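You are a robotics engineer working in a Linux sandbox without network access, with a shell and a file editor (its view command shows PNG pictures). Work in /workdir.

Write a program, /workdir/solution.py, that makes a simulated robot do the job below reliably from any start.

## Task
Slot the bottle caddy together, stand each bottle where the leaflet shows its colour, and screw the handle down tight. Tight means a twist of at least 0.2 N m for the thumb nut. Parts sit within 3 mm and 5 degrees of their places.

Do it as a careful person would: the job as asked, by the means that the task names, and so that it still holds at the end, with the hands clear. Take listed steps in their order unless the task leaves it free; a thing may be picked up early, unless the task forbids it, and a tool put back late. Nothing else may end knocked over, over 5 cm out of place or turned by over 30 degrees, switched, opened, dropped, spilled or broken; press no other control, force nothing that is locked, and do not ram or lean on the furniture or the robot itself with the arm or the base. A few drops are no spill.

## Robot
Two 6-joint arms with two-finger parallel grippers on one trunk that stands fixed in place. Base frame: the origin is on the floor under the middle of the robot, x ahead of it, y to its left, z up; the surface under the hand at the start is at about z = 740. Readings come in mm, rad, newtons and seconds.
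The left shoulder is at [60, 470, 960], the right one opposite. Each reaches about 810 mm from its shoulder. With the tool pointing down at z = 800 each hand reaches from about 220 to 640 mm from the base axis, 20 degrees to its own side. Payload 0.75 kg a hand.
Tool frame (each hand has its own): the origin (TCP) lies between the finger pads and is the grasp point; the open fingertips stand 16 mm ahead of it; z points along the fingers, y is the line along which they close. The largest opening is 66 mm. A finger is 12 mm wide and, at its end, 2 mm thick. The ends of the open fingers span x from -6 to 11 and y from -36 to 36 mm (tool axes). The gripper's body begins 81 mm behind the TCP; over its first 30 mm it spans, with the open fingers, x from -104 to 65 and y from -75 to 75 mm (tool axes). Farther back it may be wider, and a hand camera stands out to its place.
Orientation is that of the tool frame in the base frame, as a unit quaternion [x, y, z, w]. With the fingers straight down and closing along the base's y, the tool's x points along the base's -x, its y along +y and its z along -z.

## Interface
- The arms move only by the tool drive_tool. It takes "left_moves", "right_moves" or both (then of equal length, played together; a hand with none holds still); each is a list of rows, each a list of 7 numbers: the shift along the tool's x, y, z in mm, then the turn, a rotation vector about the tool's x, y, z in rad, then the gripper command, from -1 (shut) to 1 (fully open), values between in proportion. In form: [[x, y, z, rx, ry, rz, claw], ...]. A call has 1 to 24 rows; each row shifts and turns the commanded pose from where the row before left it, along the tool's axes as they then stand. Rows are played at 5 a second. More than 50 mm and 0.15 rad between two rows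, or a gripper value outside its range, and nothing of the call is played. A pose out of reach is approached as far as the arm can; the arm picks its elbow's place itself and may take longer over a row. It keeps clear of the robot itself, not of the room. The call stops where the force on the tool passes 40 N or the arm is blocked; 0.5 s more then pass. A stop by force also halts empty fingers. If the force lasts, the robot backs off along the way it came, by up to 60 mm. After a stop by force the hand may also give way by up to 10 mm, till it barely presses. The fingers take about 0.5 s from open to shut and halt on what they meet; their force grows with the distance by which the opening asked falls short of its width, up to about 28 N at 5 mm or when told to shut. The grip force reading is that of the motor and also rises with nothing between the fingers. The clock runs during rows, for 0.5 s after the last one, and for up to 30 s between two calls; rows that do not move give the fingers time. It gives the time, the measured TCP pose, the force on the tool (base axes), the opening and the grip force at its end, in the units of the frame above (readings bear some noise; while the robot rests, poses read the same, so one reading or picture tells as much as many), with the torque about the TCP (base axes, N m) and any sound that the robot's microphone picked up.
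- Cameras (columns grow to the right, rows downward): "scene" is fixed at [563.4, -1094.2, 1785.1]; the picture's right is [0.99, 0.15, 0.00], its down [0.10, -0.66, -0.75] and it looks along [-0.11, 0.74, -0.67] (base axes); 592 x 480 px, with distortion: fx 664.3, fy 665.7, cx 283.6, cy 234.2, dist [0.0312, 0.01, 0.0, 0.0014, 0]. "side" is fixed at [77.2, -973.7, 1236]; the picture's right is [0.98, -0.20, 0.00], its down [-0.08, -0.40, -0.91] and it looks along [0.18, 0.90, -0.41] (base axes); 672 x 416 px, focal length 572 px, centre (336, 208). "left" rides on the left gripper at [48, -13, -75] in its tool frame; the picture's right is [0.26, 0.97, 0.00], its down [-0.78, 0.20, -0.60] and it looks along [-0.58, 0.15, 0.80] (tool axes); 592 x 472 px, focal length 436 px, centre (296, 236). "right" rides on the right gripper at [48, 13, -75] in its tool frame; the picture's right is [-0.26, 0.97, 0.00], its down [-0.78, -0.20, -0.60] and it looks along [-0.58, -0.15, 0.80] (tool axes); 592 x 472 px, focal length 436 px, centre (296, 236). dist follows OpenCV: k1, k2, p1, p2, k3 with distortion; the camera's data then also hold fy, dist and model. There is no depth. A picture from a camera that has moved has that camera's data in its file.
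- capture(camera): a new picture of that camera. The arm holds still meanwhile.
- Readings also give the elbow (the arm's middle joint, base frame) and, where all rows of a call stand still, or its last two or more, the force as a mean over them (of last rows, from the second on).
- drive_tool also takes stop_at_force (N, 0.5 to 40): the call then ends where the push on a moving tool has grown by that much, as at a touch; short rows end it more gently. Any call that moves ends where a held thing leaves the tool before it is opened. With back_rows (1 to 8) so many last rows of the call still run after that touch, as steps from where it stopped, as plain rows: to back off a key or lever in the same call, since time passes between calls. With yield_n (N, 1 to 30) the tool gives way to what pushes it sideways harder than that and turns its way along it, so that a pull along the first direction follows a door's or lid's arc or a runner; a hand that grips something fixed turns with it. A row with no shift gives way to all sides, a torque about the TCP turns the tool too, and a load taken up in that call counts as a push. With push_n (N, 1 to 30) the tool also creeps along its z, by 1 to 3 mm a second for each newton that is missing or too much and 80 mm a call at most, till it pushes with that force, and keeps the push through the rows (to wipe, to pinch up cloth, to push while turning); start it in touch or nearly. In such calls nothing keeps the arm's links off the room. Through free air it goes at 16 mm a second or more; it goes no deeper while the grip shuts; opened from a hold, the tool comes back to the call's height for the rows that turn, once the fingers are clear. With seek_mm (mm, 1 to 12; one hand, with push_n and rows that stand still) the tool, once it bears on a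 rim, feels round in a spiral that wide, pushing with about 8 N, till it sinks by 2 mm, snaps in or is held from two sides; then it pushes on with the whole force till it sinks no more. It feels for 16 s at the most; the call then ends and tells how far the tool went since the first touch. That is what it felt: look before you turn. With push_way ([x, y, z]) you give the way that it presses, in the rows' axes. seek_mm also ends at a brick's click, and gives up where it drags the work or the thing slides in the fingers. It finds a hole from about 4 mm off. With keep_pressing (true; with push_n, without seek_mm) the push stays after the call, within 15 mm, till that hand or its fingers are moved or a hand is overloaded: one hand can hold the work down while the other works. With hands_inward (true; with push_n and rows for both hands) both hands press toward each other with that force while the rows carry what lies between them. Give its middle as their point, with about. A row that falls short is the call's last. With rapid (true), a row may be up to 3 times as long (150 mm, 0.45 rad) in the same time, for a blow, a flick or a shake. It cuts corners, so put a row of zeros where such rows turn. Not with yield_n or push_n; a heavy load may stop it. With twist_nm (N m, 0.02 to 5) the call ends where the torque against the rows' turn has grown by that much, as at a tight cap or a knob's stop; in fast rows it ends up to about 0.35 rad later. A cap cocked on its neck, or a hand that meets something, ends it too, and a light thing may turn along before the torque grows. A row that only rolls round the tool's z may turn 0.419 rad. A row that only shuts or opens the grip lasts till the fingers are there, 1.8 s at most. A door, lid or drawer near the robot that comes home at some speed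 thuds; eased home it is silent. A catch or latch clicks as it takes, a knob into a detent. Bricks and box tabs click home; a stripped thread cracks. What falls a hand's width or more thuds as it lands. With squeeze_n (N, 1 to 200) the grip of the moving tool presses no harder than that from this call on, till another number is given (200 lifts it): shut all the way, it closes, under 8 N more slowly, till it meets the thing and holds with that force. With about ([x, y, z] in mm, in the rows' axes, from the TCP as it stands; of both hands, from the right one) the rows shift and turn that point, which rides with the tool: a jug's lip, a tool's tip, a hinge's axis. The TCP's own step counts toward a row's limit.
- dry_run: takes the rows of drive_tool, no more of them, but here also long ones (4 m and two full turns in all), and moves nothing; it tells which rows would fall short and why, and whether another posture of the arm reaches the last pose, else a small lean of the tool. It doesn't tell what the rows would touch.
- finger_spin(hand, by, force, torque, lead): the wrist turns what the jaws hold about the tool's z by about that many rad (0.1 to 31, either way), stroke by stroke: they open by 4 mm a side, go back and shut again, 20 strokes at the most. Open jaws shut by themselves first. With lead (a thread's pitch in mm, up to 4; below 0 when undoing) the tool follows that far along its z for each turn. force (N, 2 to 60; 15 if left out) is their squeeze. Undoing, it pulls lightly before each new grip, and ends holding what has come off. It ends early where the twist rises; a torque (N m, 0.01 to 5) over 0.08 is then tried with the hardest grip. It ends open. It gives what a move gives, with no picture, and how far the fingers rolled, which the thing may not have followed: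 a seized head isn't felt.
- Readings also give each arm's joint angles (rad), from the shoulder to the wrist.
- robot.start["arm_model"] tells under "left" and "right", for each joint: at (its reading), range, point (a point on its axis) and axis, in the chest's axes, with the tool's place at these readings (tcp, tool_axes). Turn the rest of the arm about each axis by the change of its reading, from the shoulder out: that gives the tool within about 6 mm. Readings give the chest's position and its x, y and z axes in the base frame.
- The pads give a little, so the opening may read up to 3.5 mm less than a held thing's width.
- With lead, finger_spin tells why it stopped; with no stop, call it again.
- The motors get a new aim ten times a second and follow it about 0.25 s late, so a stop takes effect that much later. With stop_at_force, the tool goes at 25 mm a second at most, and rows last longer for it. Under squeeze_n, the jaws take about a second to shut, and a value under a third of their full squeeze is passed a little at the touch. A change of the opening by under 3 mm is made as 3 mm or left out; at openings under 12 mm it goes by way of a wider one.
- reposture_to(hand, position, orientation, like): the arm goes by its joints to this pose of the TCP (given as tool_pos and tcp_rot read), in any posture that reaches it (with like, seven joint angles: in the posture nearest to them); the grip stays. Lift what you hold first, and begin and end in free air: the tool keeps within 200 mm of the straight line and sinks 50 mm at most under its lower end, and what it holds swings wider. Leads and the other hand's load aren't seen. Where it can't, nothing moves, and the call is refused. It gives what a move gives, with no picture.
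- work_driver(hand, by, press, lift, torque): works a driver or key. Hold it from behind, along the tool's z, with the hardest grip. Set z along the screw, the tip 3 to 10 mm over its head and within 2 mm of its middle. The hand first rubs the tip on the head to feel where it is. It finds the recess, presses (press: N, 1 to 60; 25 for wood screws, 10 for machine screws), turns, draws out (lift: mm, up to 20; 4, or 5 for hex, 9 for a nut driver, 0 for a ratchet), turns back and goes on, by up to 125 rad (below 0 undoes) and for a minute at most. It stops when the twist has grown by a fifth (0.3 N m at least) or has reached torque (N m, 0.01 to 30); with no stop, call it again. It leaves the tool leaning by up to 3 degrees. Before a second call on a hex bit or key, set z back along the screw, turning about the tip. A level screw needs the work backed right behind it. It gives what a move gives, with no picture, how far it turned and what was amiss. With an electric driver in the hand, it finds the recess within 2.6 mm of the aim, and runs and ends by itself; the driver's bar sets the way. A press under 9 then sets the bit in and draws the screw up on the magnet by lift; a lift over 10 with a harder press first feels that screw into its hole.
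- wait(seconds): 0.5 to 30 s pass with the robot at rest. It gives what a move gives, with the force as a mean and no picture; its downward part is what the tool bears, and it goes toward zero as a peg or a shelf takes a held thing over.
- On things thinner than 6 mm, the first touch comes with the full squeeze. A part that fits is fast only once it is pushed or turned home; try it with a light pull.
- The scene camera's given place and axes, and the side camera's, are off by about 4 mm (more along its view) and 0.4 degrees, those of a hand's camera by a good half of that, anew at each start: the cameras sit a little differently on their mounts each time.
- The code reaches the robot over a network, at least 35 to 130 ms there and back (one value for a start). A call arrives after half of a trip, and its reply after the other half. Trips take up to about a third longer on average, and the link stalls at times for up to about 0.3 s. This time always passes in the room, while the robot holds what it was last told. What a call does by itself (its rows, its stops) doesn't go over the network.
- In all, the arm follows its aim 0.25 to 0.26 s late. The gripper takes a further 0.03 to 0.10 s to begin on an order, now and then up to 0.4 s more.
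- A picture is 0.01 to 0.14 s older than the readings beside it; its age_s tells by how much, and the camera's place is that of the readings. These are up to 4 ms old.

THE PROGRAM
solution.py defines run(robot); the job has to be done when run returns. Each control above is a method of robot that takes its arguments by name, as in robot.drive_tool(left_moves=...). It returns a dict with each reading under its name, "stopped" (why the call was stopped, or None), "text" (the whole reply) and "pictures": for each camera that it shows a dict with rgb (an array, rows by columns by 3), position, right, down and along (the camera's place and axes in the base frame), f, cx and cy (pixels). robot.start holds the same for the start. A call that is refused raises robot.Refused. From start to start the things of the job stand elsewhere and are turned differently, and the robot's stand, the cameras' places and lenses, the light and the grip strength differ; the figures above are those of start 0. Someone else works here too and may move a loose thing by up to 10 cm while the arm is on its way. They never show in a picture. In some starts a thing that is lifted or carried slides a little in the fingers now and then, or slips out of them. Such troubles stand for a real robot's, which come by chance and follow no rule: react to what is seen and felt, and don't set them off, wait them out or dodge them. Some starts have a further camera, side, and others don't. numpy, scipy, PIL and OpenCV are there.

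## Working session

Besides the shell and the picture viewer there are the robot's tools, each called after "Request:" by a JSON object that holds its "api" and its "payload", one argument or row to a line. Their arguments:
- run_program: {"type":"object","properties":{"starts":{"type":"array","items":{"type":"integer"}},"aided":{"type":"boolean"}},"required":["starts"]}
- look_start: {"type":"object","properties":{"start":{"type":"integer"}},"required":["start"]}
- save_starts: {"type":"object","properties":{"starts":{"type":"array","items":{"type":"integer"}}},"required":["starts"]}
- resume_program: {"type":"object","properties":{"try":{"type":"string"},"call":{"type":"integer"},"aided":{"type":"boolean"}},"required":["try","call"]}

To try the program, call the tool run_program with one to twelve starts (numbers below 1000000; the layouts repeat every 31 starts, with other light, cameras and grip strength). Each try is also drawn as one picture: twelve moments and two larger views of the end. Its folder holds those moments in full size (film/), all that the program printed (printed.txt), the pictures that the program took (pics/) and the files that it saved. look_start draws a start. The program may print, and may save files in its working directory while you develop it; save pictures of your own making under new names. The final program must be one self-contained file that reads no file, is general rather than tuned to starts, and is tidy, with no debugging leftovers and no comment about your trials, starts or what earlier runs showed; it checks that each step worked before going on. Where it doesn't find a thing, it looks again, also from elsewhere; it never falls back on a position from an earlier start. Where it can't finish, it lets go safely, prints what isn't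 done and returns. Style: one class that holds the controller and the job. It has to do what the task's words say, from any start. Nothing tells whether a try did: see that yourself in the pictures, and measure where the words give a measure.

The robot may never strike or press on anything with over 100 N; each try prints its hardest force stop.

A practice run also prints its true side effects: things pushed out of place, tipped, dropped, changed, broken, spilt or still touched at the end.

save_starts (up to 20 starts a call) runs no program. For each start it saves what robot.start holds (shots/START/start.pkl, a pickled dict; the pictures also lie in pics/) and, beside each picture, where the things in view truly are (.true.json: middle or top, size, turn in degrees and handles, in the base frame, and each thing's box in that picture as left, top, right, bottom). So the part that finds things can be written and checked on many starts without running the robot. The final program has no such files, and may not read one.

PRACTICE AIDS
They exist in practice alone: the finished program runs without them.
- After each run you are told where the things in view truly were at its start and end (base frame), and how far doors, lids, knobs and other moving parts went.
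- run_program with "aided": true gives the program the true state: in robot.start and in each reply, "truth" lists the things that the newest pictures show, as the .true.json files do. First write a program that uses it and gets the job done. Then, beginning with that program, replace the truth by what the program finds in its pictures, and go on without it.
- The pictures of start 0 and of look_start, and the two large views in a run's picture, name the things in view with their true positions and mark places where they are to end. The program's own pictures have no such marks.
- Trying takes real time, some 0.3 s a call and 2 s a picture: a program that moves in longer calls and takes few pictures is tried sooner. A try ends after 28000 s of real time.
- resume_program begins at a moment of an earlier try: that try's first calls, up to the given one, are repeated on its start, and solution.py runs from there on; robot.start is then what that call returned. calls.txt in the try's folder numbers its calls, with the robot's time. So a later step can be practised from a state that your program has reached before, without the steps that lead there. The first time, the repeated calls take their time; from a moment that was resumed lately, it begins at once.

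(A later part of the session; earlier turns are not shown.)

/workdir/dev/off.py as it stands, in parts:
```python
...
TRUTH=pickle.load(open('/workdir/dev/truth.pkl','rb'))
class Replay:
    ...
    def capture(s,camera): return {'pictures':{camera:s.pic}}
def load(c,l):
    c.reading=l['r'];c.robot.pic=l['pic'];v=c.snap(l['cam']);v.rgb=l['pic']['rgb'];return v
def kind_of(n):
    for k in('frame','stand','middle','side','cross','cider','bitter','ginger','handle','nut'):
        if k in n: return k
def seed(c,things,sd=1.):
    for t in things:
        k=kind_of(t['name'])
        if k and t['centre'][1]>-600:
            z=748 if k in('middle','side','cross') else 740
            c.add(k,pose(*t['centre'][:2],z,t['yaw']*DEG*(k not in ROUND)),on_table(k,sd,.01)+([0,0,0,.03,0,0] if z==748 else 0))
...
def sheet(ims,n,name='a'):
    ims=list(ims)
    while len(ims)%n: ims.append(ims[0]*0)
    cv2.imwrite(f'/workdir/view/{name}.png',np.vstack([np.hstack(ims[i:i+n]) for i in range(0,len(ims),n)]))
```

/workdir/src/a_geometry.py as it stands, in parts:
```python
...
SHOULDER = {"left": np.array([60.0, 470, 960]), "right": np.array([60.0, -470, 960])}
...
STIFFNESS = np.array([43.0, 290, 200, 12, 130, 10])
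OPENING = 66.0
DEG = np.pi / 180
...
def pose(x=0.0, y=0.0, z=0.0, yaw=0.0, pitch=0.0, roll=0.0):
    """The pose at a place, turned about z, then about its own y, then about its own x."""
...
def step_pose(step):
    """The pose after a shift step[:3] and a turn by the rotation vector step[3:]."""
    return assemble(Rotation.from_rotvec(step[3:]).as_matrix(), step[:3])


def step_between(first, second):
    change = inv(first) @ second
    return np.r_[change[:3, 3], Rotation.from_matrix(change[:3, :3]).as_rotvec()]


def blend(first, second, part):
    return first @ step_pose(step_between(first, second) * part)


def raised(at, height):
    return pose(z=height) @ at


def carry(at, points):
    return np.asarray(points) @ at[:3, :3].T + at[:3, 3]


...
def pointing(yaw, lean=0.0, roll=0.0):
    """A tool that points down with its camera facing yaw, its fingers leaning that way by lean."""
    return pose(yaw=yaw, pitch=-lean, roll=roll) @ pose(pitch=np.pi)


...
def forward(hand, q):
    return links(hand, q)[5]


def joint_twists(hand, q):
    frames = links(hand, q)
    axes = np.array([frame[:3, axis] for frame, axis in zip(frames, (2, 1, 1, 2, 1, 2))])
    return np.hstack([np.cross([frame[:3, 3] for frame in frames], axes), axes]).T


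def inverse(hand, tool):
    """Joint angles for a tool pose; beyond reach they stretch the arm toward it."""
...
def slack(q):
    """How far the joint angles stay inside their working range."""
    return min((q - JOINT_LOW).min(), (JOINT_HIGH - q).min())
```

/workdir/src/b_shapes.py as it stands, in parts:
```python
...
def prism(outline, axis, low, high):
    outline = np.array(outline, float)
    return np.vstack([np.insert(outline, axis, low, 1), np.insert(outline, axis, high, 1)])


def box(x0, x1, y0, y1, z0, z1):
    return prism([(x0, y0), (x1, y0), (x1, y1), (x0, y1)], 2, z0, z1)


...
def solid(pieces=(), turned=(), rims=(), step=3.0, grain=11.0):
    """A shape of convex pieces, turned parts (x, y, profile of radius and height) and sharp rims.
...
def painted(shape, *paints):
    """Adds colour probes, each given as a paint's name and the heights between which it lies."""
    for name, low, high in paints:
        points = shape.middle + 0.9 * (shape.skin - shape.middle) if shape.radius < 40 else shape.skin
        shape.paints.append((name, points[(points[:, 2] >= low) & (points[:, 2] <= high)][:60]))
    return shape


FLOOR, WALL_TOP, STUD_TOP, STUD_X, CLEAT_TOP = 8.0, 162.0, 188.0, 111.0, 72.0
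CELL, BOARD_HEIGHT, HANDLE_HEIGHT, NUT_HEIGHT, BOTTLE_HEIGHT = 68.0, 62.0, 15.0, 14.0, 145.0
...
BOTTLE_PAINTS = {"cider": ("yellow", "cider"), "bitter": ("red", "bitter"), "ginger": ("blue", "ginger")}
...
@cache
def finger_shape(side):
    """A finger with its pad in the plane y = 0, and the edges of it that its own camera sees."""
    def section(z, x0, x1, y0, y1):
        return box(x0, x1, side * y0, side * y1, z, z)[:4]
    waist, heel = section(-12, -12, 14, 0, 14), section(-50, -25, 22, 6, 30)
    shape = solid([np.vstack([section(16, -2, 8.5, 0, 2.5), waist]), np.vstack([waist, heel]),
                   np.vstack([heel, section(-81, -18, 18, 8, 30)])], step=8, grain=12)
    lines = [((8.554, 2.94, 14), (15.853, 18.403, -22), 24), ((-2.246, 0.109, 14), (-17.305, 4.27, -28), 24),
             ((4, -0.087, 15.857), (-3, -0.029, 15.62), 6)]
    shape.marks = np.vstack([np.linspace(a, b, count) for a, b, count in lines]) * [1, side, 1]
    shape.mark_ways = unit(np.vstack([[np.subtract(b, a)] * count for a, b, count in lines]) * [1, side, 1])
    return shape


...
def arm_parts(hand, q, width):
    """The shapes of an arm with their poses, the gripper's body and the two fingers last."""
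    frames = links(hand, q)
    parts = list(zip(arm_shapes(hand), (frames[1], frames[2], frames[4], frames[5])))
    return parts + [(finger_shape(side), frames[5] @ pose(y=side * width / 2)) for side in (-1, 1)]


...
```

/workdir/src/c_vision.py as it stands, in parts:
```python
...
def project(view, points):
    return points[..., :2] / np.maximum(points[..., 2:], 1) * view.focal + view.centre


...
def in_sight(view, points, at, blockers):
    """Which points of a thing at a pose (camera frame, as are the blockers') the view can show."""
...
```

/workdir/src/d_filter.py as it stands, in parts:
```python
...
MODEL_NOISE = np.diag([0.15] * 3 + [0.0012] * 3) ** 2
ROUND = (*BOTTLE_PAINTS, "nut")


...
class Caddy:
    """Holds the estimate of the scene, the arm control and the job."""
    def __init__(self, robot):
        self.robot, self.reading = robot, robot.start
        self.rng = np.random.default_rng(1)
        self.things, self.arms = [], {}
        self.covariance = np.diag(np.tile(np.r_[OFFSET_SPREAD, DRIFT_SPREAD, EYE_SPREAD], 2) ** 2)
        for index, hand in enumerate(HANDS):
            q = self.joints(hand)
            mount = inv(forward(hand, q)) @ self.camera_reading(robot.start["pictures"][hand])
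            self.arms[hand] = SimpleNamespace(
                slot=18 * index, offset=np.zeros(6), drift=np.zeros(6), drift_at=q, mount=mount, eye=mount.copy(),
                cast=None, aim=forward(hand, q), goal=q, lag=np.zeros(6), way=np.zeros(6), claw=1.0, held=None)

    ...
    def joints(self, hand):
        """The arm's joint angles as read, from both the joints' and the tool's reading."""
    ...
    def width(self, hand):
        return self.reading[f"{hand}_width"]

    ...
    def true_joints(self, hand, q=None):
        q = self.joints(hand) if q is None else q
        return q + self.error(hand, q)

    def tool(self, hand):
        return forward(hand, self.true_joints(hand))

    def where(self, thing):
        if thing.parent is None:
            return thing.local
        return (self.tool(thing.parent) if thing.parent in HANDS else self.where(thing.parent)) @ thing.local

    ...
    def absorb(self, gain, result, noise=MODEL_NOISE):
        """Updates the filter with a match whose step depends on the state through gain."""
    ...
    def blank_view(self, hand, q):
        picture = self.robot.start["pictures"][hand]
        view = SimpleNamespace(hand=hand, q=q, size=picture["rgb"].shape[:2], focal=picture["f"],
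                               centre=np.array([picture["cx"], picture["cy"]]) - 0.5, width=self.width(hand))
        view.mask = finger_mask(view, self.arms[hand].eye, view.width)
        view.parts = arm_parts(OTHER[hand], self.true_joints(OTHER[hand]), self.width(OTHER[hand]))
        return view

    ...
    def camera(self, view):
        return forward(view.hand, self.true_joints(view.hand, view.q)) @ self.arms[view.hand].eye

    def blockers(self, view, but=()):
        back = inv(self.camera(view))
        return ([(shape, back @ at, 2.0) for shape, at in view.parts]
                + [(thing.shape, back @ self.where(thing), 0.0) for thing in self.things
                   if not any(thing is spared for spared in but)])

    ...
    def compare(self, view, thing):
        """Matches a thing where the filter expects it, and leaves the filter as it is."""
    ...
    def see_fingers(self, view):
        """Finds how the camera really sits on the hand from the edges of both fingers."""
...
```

View /workdir/view/lay0.png

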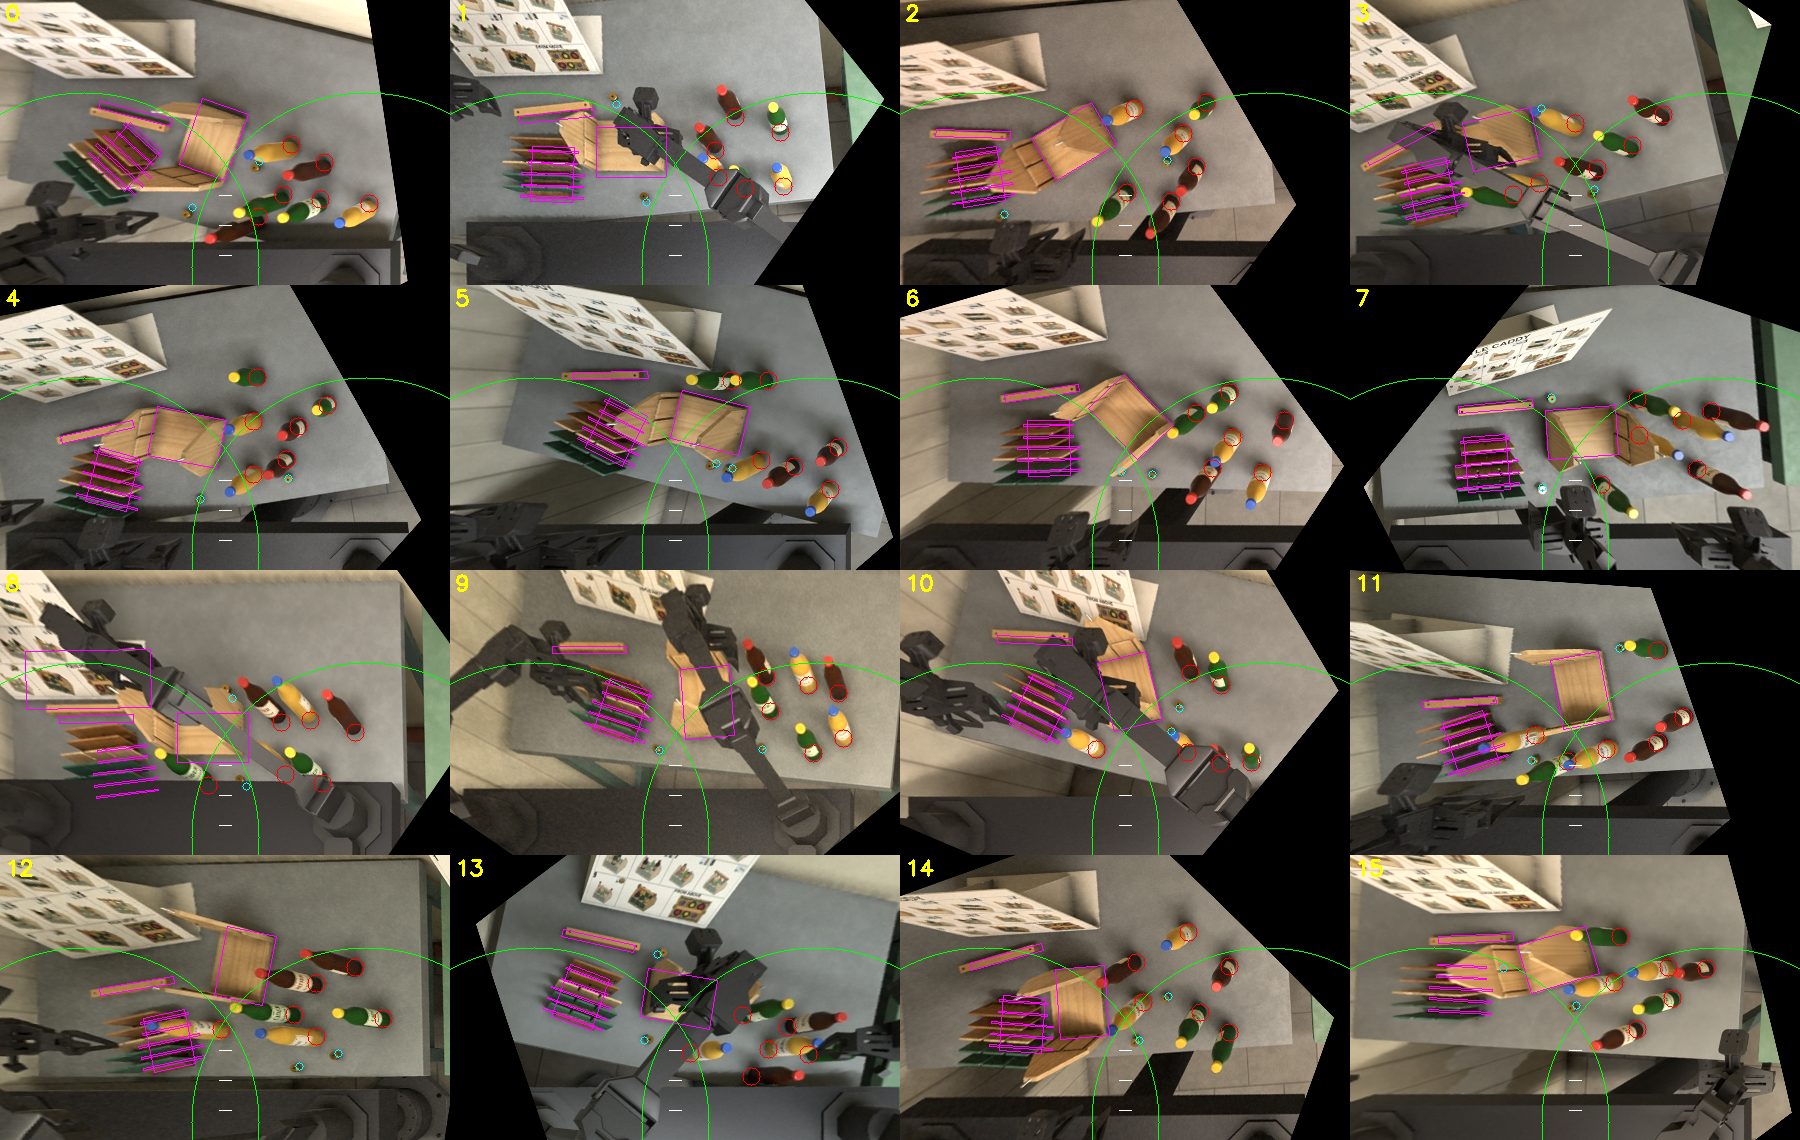

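View /workdir/view/lay1.png

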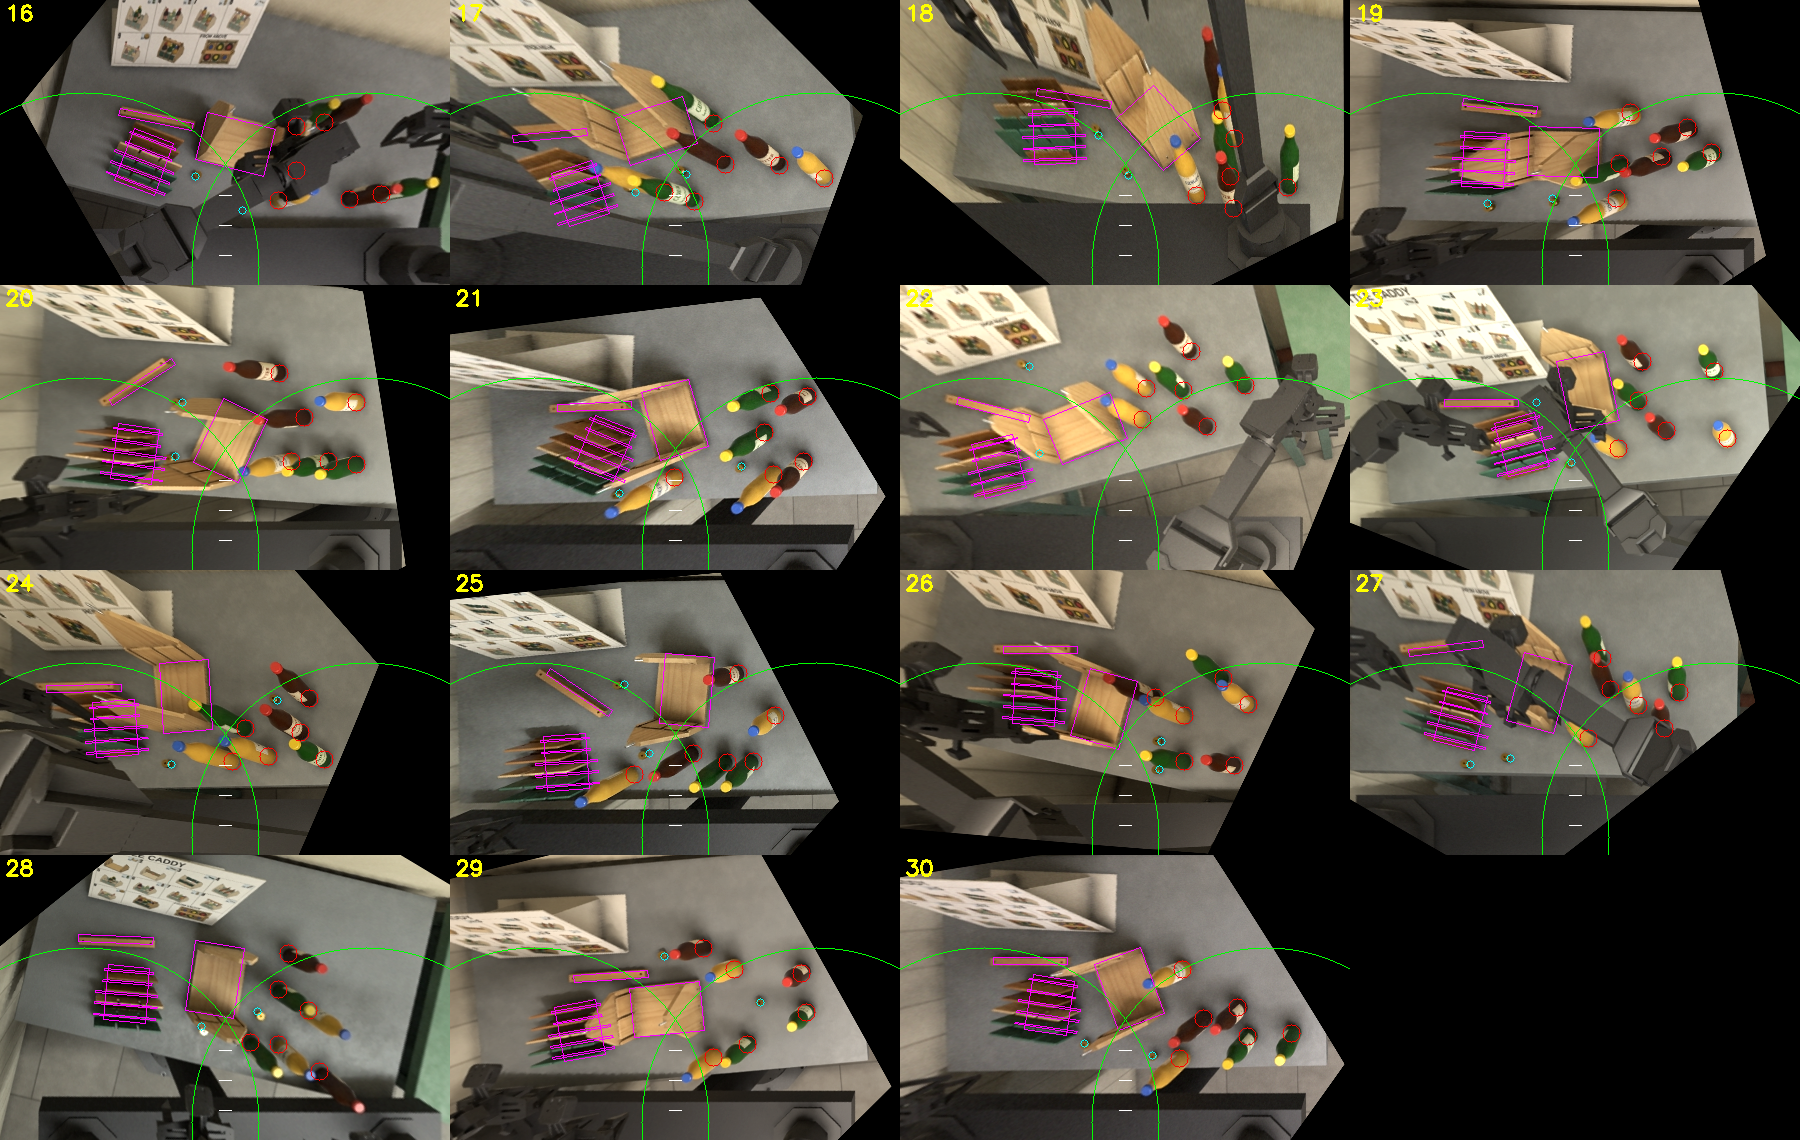

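View /workdir/view/b.png

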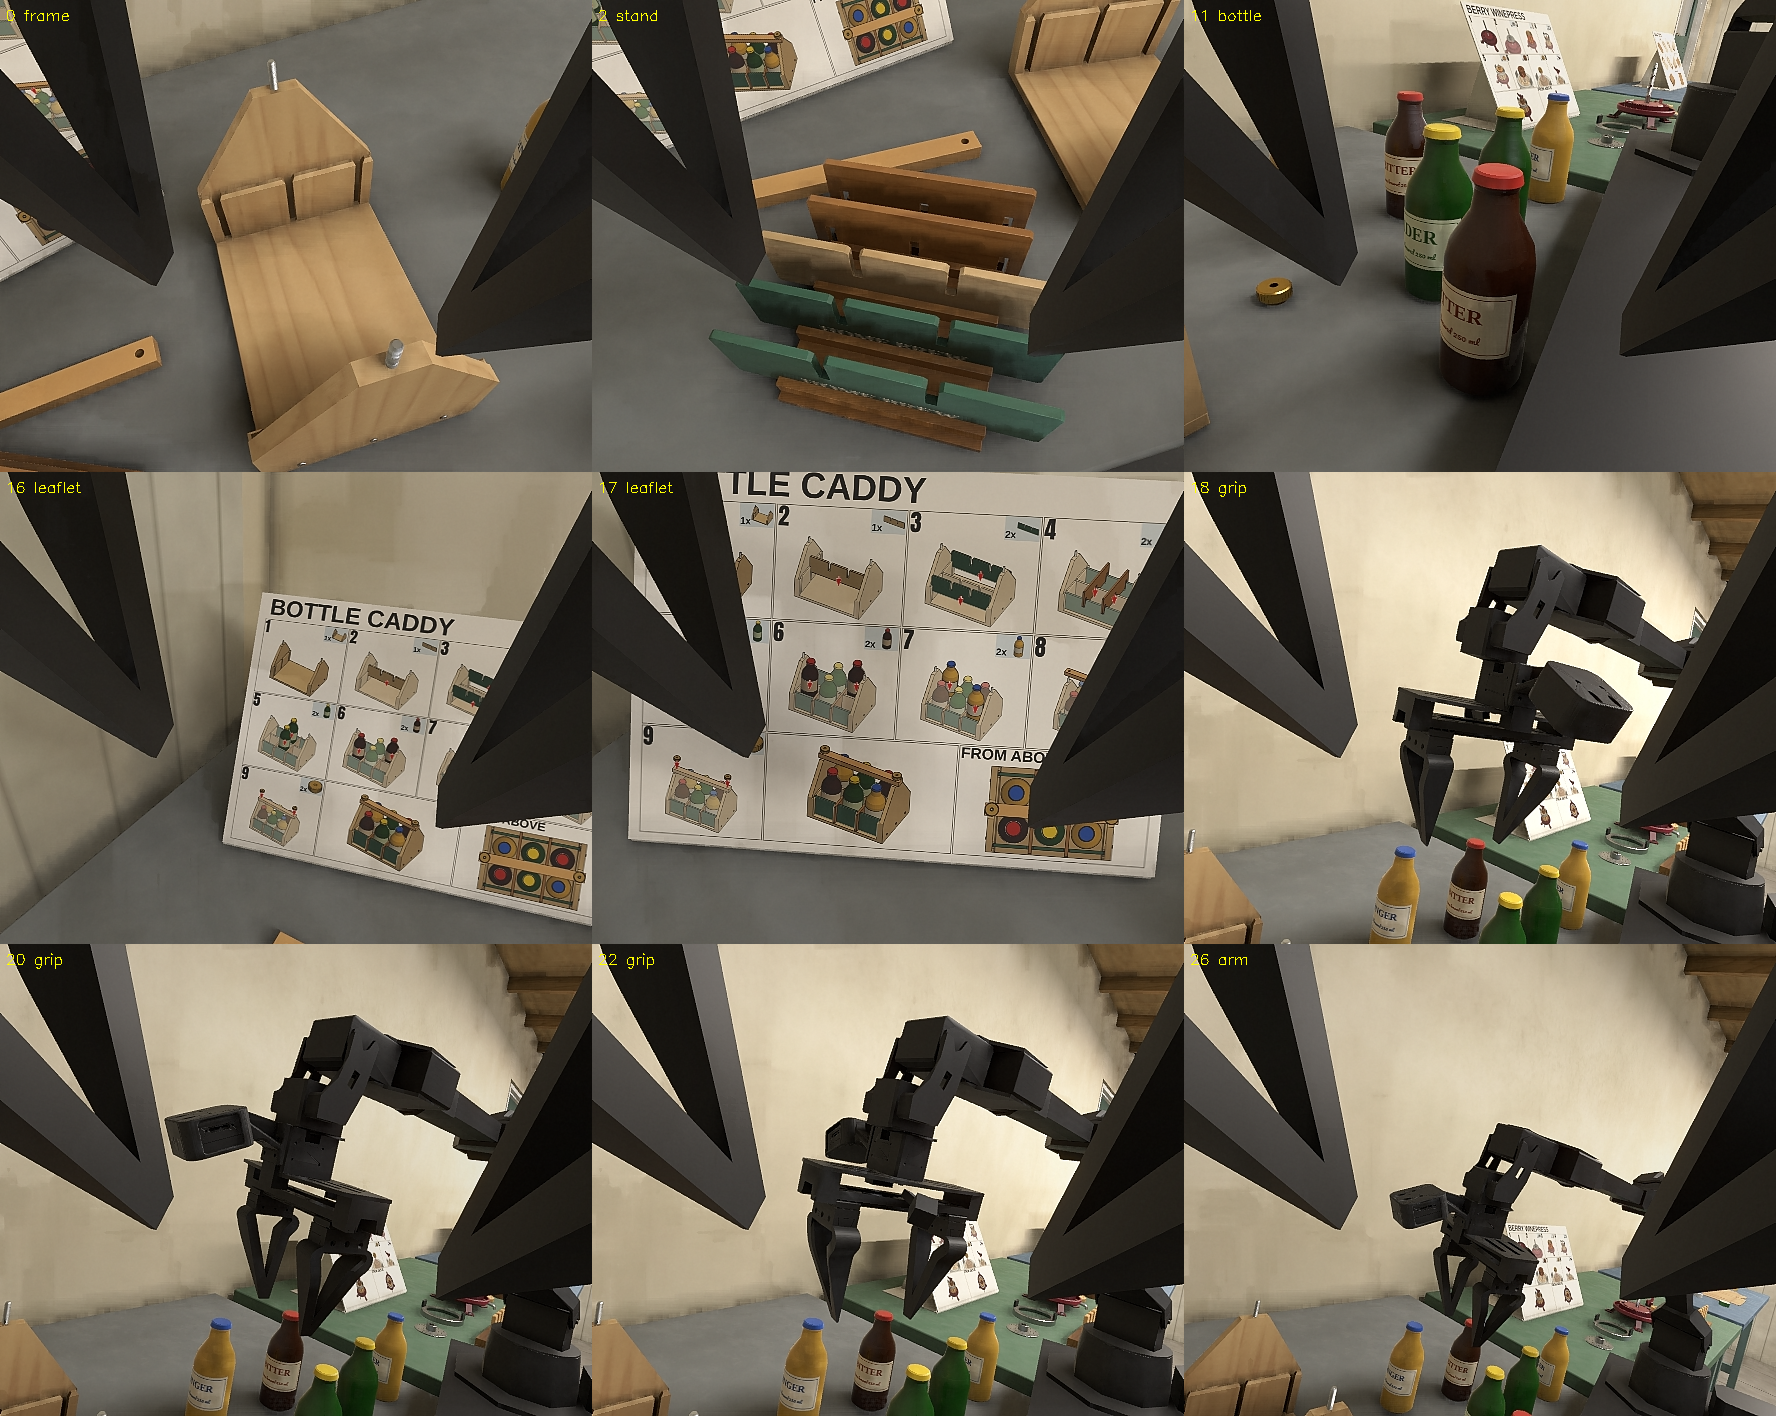

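```bash
cd /workdir && python - <<'E'
import re
s=open('src/b_shapes.py').read()
a=s.index('FLOOR, WALL_TOP');b=s.index('@cache\ndef finger_shape')
new='''FLOOR, WALL_TOP, STUD_TOP, STUD_X, CLEAT_TOP = 8.0, 162.0, 188.0, 111.0, 72.5
CELL, BOARD_HEIGHT, HANDLE_HEIGHT, NUT_HEIGHT, BOTTLE_HEIGHT = 68.0, 62.0, 14.5, 14.0, 145.0
STAND_PITCH = 38.0
BOARDS = ("middle", "side", "cross")
BOTTLES = {"cider": "yellow", "bitter": "red", "ginger": "blue"}
ROUND = (*BOTTLES, "nut")


def frame_shape():
    pieces = [box(-117, 117, -82, 82, 0, FLOOR)]
    gable = [(-82, FLOOR), (82, FLOOR), (82, CLEAT_TOP), (18, WALL_TOP), (-18, WALL_TOP), (-82, CLEAT_TOP)]
    for end in (-1, 1):
        pieces.append(prism(gable, 0, end * 105, end * 117))
        for side, (a, b) in product((-1, 1), ((3.4, CELL - 3.4), (CELL + 3.4, 82))):
            cleat = np.vstack([box(99, 105, a, b, FLOOR, CLEAT_TOP - 4),
                               box(101.1, 105, a + 2.5, b - 2.5, CLEAT_TOP, CLEAT_TOP)[:4]])
            pieces.append(cleat * [end, side, 1])
    studs = [(end * STUD_X, 0, [(2.9, WALL_TOP), (2.9, STUD_TOP - 1), (2.2, STUD_TOP)]) for end in (-1, 1)]
    return painted(solid(pieces, studs, grain=14), ("wood", 0, WALL_TOP))


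def board_shape(kind):
    """A board with its origin under its middle. Cross boards are slotted from below, others from above."""
    cross = kind == "cross"
    half, slots = (81.8, (-CELL, 0, CELL)) if cross else (104.4, (-CELL / 2, CELL / 2))
    cuts = [-half, *(slot + way * 3.65 for slot in slots for way in (-1, 1)), half]
    outlines = [[(a + 2.4, 62), (b - 2.4, 62), (b, 59.3), (b, 30.6), (a, 30.6), (a, 59.3)]
                for a, b in zip(cuts[::2], cuts[1::2])]
    outlines.append([(-half, 30.6), (half, 30.6), (half, 2.6), (half - 2.4, 0), (2.4 - half, 0), (-half, 2.6)])
    pieces = [prism([(x, BOARD_HEIGHT - z if cross else z) for x, z in outline], 1, -3, 3) for outline in outlines]
    return painted(solid(pieces), ({"cross": "brown", "side": "green", "middle": "wood"}[kind], 40, 60))


def stand_shape():
    ribs = [box(-70, 70, k * STAND_PITCH + side * 3.75, k * STAND_PITCH + side * 9.75, FLOOR, 22)
            for k in range(-2, 3) for side in (-1, 1)]
    return solid([box(-70, 70, -92, 92, 0, FLOOR), *ribs], grain=25)


def bottle_shape(kind):
    profile = [(26, 0), (27.8, 4), (28, 86), (26.8, 94), (24.1, 102), (14.7, 118), (13.1, 126), (12.4, 137.5),
               (14.9, 137.5), (14.2, 143), (12.5, BOTTLE_HEIGHT)]
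    shape = solid([], [(0, 0, profile)], [(0, 0, 26.4, 1), (0, 0, 14.9, 137.8), (0, 0, 13.5, 144)], grain=9)
    return painted(shape, (BOTTLES[kind], 139, 146), (kind, 80, 115))


@cache
def shape_of(kind):
    if kind in BOTTLES:
        return bottle_shape(kind)
    if kind in BOARDS:
        return board_shape(kind)
    if kind == "handle":
        holes = [(end * STUD_X, 0, 3.7, z) for end in (-1, 1) for z in (0, HANDLE_HEIGHT)]
        return painted(solid([box(-124, 124, -12, 12, 0, HANDLE_HEIGHT)], rims=holes), ("wood", 1, 16))
    if kind == "nut":
        rims = [(0, 0, 12.4, NUT_HEIGHT), (0, 0, 3.1, NUT_HEIGHT), (0, 0, 12.6, 5)]
        return painted(solid([], [(0, 0, [(7, 0), (7, 5), (12.9, 5), (12.9, NUT_HEIGHT)])], rims, 2, 6), ("brass", 5, 15))
    if kind == "leaflet":
        return solid([prism([(0, 0), (3, 0), (100, 265), (97, 265)], 1, -210, 210)], step=6, grain=40)
    return {"frame": frame_shape, "stand": stand_shape}[kind]()


'''
open('src/b_shapes.py','w').write(s[:a]+new+s[b:])
s=open('src/d_filter.py').read().replace('ROUND = (*BOTTLE_PAINTS, "nut")\n','');open('src/d_filter.py','w').write(s)
E
cat > dev/t3.py <<'E'
from rect import *
L=pickle.load(open('../runs/012_start0/log.pkl','rb'))
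c=Caddy(Replay(0));seed(c,TRUTH[0])
for k in range(2):
  for i,l in enumerate(L[:18]):
    v=load(c,l)
    if i<3: c.see_fingers(v)
    for t in sorted(c.things,key=lambda t:-t.shape.radius):
        r=c.compare(v,t)
        if r and r.fit>.4 and r.count>50: c.absorb(r.gain,r)
pickle.dump((c.arms,[(t.kind,c.where(t)) for t in c.things]),open('t3.pkl','wb'))
print(c.arms['left'].offset*1000)
E
cd dev && python t3.py && cat > t4.py <<'E'
from rect import *
from scipy.optimize import minimize
L=pickle.load(open('../runs/012_start0/log.pkl','rb'))
c=Caddy(Replay(0));c.arms,_=pickle.load(open('t3.pkl','rb'))
V=[load(c,l) for l in L[18:27]]
def sil(v,off,sc=1):
    out=[]
    for sh,at in arm_parts('right',c.joints('right')+off,c.width('right')):
        out.append((sh,inv(c.camera(v))@at))
    return out
# fit right offsets by darkness of finger skin
def cost(off):
    s=0
    for v,l in zip(V,L[18:27]):
        c.reading=l['r']
        for sh,at in sil(v,off)[-3:]:
            u=project(v,carry(at,sh.corners if sh.radius<70 else sh.skin[:60])).astype('f4')
            s+=cv2.remap(v.dark,u[None],None,1).mean()
    return s/len(V)+(off**2).sum()*20
for v in V: v.dark=cv2.distanceTransform((v.light>np.log(62)).astype('u1'),cv2.DIST_L2,3)
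r=minimize(cost,np.zeros(6),method='Nelder-Mead',options=dict(initial_simplex=np.vstack([np.zeros(6),np.eye(6)*.03]),maxfev=500));print(r.x*1000,r.fun)
pickle.dump(r.x,open('t4.pkl','wb'))
ims=[]
for v,l in zip(V,L[18:27]):
    c.reading=l['r'];im=cv2.resize((255*(v.rgb[:,:,::-1]/255.)**.55).astype('u1'),None,fx=2,fy=2,interpolation=2)
    for sh,at in sil(v,r.x):
        for i in range(0,len(sh.corners),8):
            P=carry(at,sh.corners[i:i+8]);u=((project(v,P)+.5)*2).astype(int)
            for a,b in [(0,1),(1,2),(2,3),(3,0),(4,5),(5,6),(6,7),(7,4),(0,4),(1,5),(2,6),(3,7)]: cv2.line(im,tuple(u[a]),tuple(u[b]),(0,255,0),1)
    ims.append(cv2.rotate(im,cv2.ROTATE_180)[100:830,300:1000+100*0])
sheet([ims[i] for i in (0,1,2,3,4,6)],3)
E
python t4.py
```

```text
[-16.86  10.58 -10.35  61.59  25.89 -13.43]
[-26.2  -36.76  91.28 -79.76  28.83 -11.68] 3.006849997676391
```

View /workdir/view/a.png

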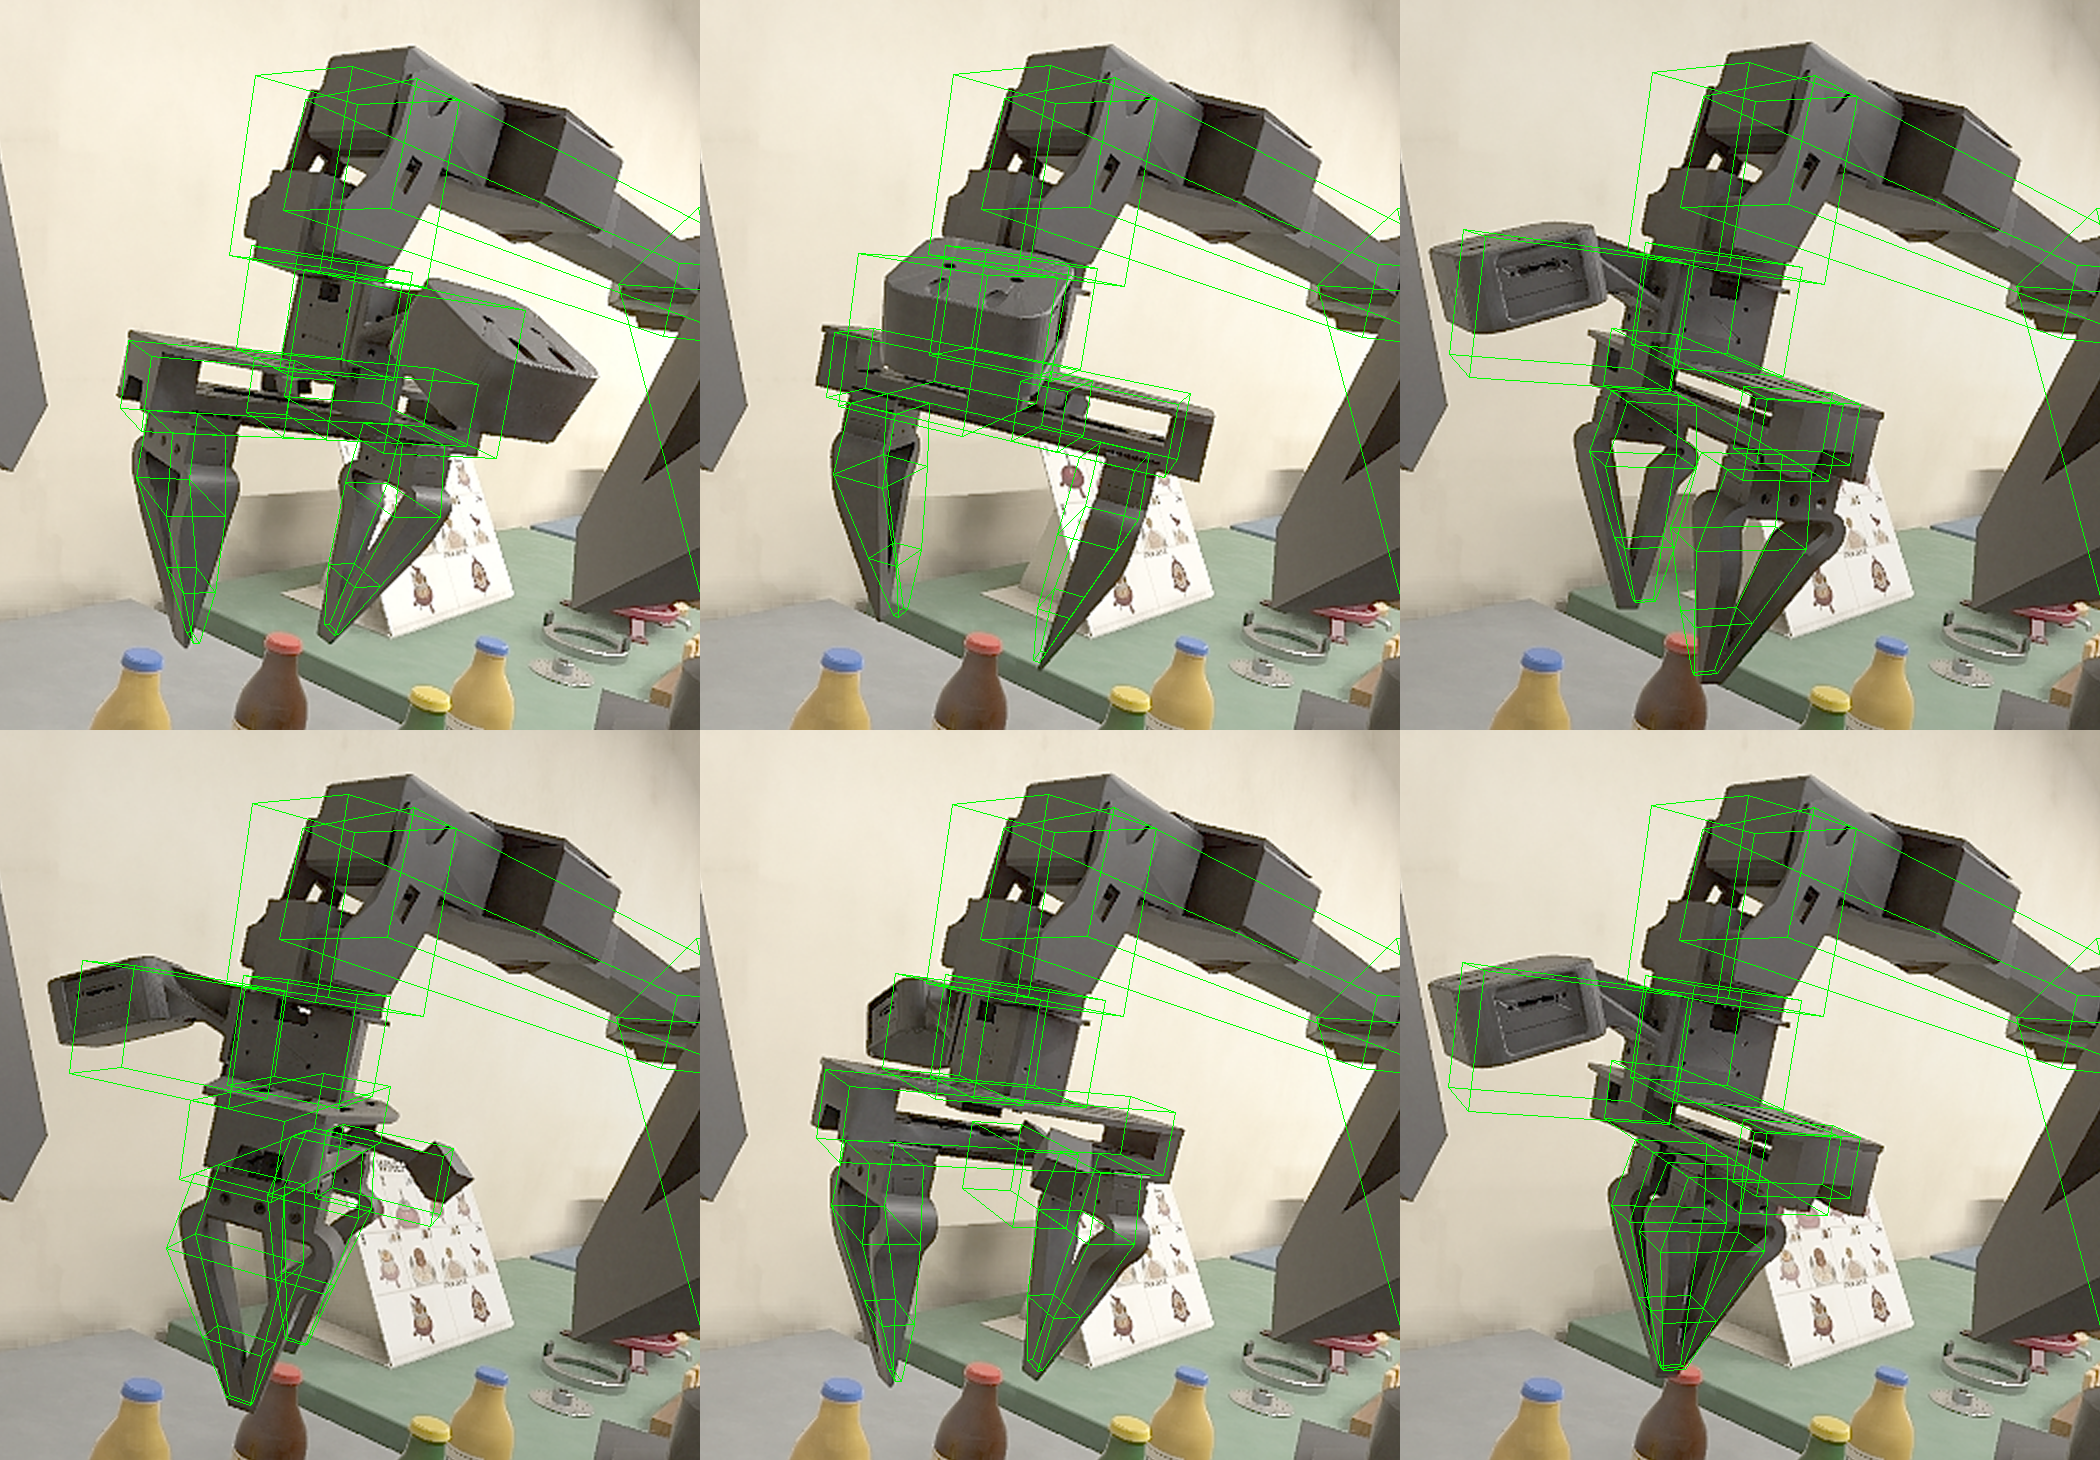

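```bash
cd /workdir && cat > src/e_motion.py <<'E'

    # ------------------------------------------------------------ moving

    def drive(self, hand, aims, **options):
        """Plays commanded poses as rows, and tells whether all of them were played."""
        arm, rows = self.arms[hand], []
        for aim in aims:
            step = step_between(arm.aim, aim)
            for left in range(int(max(norm(step[:3]) / 49, norm(step[3:]) / 0.147)) + 1, 0, -1):
                step = step_between(arm.aim, aim) / left
                step = np.r_[step[:3].round(1), step[3:].round(4)]
                arm.aim = arm.aim @ step_pose(step)
                rows.append([*step.tolist(), arm.claw])
        for first in range(0, len(rows), 24):
            self.reading = self.robot.drive_tool(**{f"{hand}_moves": rows[first:first + 24]}, **options)
            if self.reading["stopped"] or "out of reach" in self.reading["text"]:
                arm.aim, arm.way, arm.synced = forward(hand, self.joints(hand)), np.zeros(6), False
                return False
        return True

    def synchronise(self, hand):
        """Makes the commanded pose known again, by sending the arm to where it is."""
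        arm, q = self.arms[hand], self.joints(hand)
        aim = forward(hand, q - arm.lag)
        self.reading = self.robot.reposture_to(
            hand=hand, position=aim[:3, 3].tolist(), orientation=Rotation.from_matrix(aim[:3, :3]).as_quat().tolist(),
            like=list(self.reading[f"{hand}_joint angles"]))
        arm.aim, arm.way, arm.synced = aim, np.zeros(6), True

    def follow(self, hand, path, push=None, **options):
        """Leads an arm along true joint angles, allowing for its sag and its joints' friction.

        With push, the force that the tool is to exert, the move is taken to be in contact.
        """
        arm, last, aims = self.arms[hand], self.joints(hand), []
        for q in path:
            q = q - self.error(hand, q)
            arm.way, last = np.clip(arm.way + (q - last) / 0.001, -1, 1), q
            aims.append(forward(hand, q - arm.lag + arm.way * deadband(hand, q) + flex(hand, q, push)))
        done = self.drive(hand, aims + aims[-1:], **options)
        if done and push is None:
            q = self.joints(hand)
            arm.lag = np.clip(q - inverse(hand, arm.aim) + arm.way * deadband(hand, q), -0.05, 0.05)
        return done

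    def move(self, hand, target, step=20.0, push=None, **options):
        """Takes the tool along a straight line, by about step in each row."""
        start = self.tool(hand)
        change = step_between(start, target)
        path = [inverse(hand, blend(start, target, part)) for part in eased(max(norm(change[:3]), 300 * norm(change[3:])) / step)]
        return self.follow(hand, path, push, **options)

    def settle(self, hand, target, within=0.8, tries=4):
        """Corrects the tool's pose in free air, and gives what remains of its error in mm."""
        for attempt in range(tries + 1):
            error = step_between(self.tool(hand), target)
            remains = np.hypot(norm(error[:3]), 100 * norm(error[3:]))
            if remains < within or attempt == tries:
                return remains
            self.move(hand, target, 8)

    def set_claw(self, hand, width, **options):
        arm = self.arms[hand]
        if arm.claw != 2 * width / OPENING - 1 or options:
            arm.claw = 2 * width / OPENING - 1
            self.drive(hand, [arm.aim] * 2, **options)
E
python - <<'E'
s=open('/workdir/src/a_geometry.py').read().rstrip('\n')
s+='''


def deadband(hand, q):
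    """How far each joint trails its command through friction."""
    reach = norm(forward(hand, q)[:2, 3] - SHOULDER[hand][:2])
    return np.array([2, 0.025 * reach, 7, 3, 3, 2]) / 1000


def flex(hand, q, force):
    """How far each joint's command has to lead for the tool to exert a force."""
    if force is None:
        return np.zeros(6)
    return joint_twists(hand, q).T @ np.r_[force, np.cross(forward(hand, q)[:3, 3], force)] / (1000 * STIFFNESS)


def eased(length):
    """The parts of the way at each row of a move that starts and ends gently, by at most 1 / length a row."""
    count = int(length) + min(3, 1 + int(2 * length))
    speeds = np.minimum(np.minimum(np.arange(1, count + 1), np.arange(count, 0, -1)), 2.5)
    return np.cumsum(speeds) / speeds.sum()


'''
open('/workdir/src/a_geometry.py','w').write(s)
s=open('/workdir/src/d_filter.py').read().replace('way=np.zeros(6), claw=1.0, held=None)','way=np.zeros(6), claw=1.0, held=None,\n                synced=False)')
open('/workdir/src/d_filter.py','w').write(s)
E
cat > dev/mk.py <<'E'
"""mk.py [extra.py ...]: builds solution.py from src plus dev extras"""
import os,sys
src=''.join(open('/workdir/src/'+f).read() for f in sorted(os.listdir('/workdir/src')) if f.endswith('.py'))
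for f in sys.argv[1:]: src+='\n\n'+open('/workdir/dev/'+f).read()
compile(src,'solution','exec');open('/workdir/solution.py','w').write(src);print(len(src.splitlines()),'lines')
E
cat > dev/cover.py <<'E'
from off import *
c=Caddy(Replay(0))
P=[(h,x,s*y,z,s*yaw,lean) for h,s in(('left',1),('right',-1)) for x,y,z,yaw,lean in eval(sys.argv[1])]
V=[]
for h,x,y,z,yaw,lean in P:
    q=inverse(h,pose(x,y,z)@pointing(yaw*DEG,lean*DEG));print(h,q,round(slack(q),2)) if h=='left' else 0
    v=c.blank_view(h,q);v.parts=[];V.append(v)
import collections
st=collections.defaultdict(list)
for s in range(31):
    c=Caddy(Replay(0));seed(c,TRUTH[s])
    for t in c.things:
        f=[]
        for v in V:
            at=inv(c.camera(v))@c.where(t);pts=t.shape.paints[0][1] if t.shape.paints else t.shape.skin
            f.append(in_sight(v,pts,at,c.blockers(v,[t])).mean())
        f=np.sort(f)[::-1];st[t.kind].append(f[:2])
        if f[0]<.8 and t.kind in ROUND+('handle','frame'): print(s,t.kind,c.where(t)[:2,3],f[:3])
for k in st: print(k,np.percentile(st[k],[0,10,50],axis=0).T.ravel())
for k in('frame','stand','handle','nut','cider'):
    A=np.array([[*t['centre'][:2],t['yaw']] for s in range(31) for t in TRUTH[s] if kind_of(t['name'])==k and t['centre'][1]>-600]);print(k,len(A),A.min(0),A.max(0))
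E
cd dev && python cover.py "[(270,200,1100,-35,0),(230,330,1120,0,-5),(450,380,1080,-55,0),(430,230,1060,-150,-5),(200,120,1060,0,-10)]"
```

```text
left [-0.91 -0.05  1.5   0.    1.69 -0.3 ] 0.45
left [-0.64 -0.39  1.77 -0.05  1.84 -0.65] 0.3
left [-0.23  0.14  1.32 -0.    1.68  0.73] 0.46
left [-0.61  0.26  1.23  0.08  1.61  2.01] 0.53
left [-1.11  0.11  1.45 -0.16  1.66 -1.12] 0.48
2 handle [503. 506.] [0.7  0.2  0.15]
3 handle [468. 580.] [0.43 0.   0.  ]
5 bitter [ 408. -545.] [0. 0. 0.]
6 ginger [ 324. -457.] [0.68 0.   0.  ]
8 frame [390.  40.] [0.67 0.65 0.55]
9 cider [ 338. -463.] [0.68 0.   0.  ]
9 ginger [ 390. -562.] [0. 0. 0.]
12 cider [ 405. -528.] [0. 0. 0.]
12 ginger [369.  11.] [0.46 0.11 0.  ]
16 cider [ 302. -520.] [0.5 0.  0. ]
17 ginger [ 356. -497.] [0. 0. 0.]
18 cider [ 326. -543.] [0. 0. 0.]
20 frame [431. -19.] [0.75 0.7  0.63]
30 cider [ 356. -555.] [0. 0. 0.]
frame [0.67 0.82 1.   0.63 0.7  0.9 ]
side [0.72 0.94 1.   0.02 0.32 0.72]
middle [0.55 0.92 1.   0.02 0.28 0.8 ]
cross [0.6  1.   1.   0.   0.43 0.95]
bitter [0. 1. 1. 0. 0. 1.]
cider [0. 1. 1. 0. 0. 1.]
ginger [0.   1.   1.   0.   0.12 1.  ]
handle [0.43 0.88 1.   0.   0.5  0.92]
nut [1.  1.  1.  0.4 1.  1. ]
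stand [0.21 0.28 0.39 0.02 0.1  0.22]
frame 31 [ 390. -119. -176.] [601. 244. 171.]
stand 29 [ 301.  176. -132.] [526. 483. -72.]
handle 31 [ 453.  170. -124.] [715. 580. 123.]
nut 62 [ 227. -378. -176.] [690. 403. 175.]
cider 62 [ 231. -555. -173.] [683. 205. 176.]
```

```bash
cd /workdir && cat > dev/p7.py <<'E'
import pickle
def run(robot):
    c=Caddy(robot);log=[];moves=[]
    def go(h,T):
        q0,q1=c.true_joints(h),inverse(h,T)
        n=max(norm(forward(h,q0)[:3,3]-T[:3,3])/45,np.abs(q1-q0).max()/.14)
        if not c.follow(h,[q0+(q1-q0)*u for u in eased(n)]): print('stop',c.reading['text'][-200:]);c.synchronise(h)
    def cap(h,tag):
        r=robot.capture(camera=h);log.append(dict(cam=h,tag=tag,pic=r['pictures'][h],r={k:v for k,v in c.reading.items() if k!='pictures'},way=c.arms[h].way.copy()))
    home={h:pose(250,450*s,1100)@pointing(0) for h,s in(('left',1),('right',-1))}
    try:
        for h in HANDS:
            c.synchronise(h);c.move(h,raised(c.tool(h),max(0,1080-c.tool(h)[2,3])),40);go(h,home[h])
        F=[t for t in robot.start['truth'] if 'frame' in t['name']]
        for h,s in(('left',1),('right',-1)):
            for x,y,z,yaw,lean in[(230,500,1110,0,-5),(230,330,1120,0,-5),(270,200,1100,-35,0),(200,120,1060,0,-10),(430,230,1060,-150,-5),(450,380,1080,-55,0)]:
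                go(h,pose(x,s*y,z)@pointing(s*yaw*DEG,lean*DEG));cap(h,'survey')
            if h=='left':
                go(h,pose(420,380,1060)@pointing(0,20*DEG));cap(h,'leaflet')
            if F and CALIB(robot):
                P=np.array([*F[0]['centre'][:2],800]);rng=np.random.default_rng(3);Q=[]
                while len(Q)<16:
                    T=pointing(rng.uniform(-np.pi,np.pi),rng.uniform(-25,45)*DEG,rng.uniform(-30,30)*DEG);C=T@c.arms[h].eye
                    T[:3,3]=P-rng.uniform(290,430)*(C[:3,2]-.15*C[:3,1])-C[:3,3];q=inverse(h,T)
                    if slack(q)>.1 and 1010<T[2,3]<1150 and 200<T[0,3]<560 and np.abs(q[3])<1.5: Q.append(T)
                for T in sorted(Q,key=lambda T:inverse(h,T)[5]):
                    go(h,raised(T,0));cap(h,'calib')
                for T in Q[:4]:
                    go(h,T);e=[]
                    for k in range(5):
                        e.append(step_between(c.tool(h),T)*[1,1,1,100,100,100]);c.move(h,T,8)
                    c.move(h,raised(T,-12),6);e.append(step_between(c.tool(h),raised(T,-12))*[1,1,1,100,100,100]);moves.append((h,inverse(h,T),np.array(e)))
            go(h,home[h])
    finally: pickle.dump(log,open('log.pkl','wb'));pickle.dump(moves,open('moves.pkl','wb'))
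CALIB=lambda robot:True
E
python dev/mk.py p7.py
```

```text
844 lines
```

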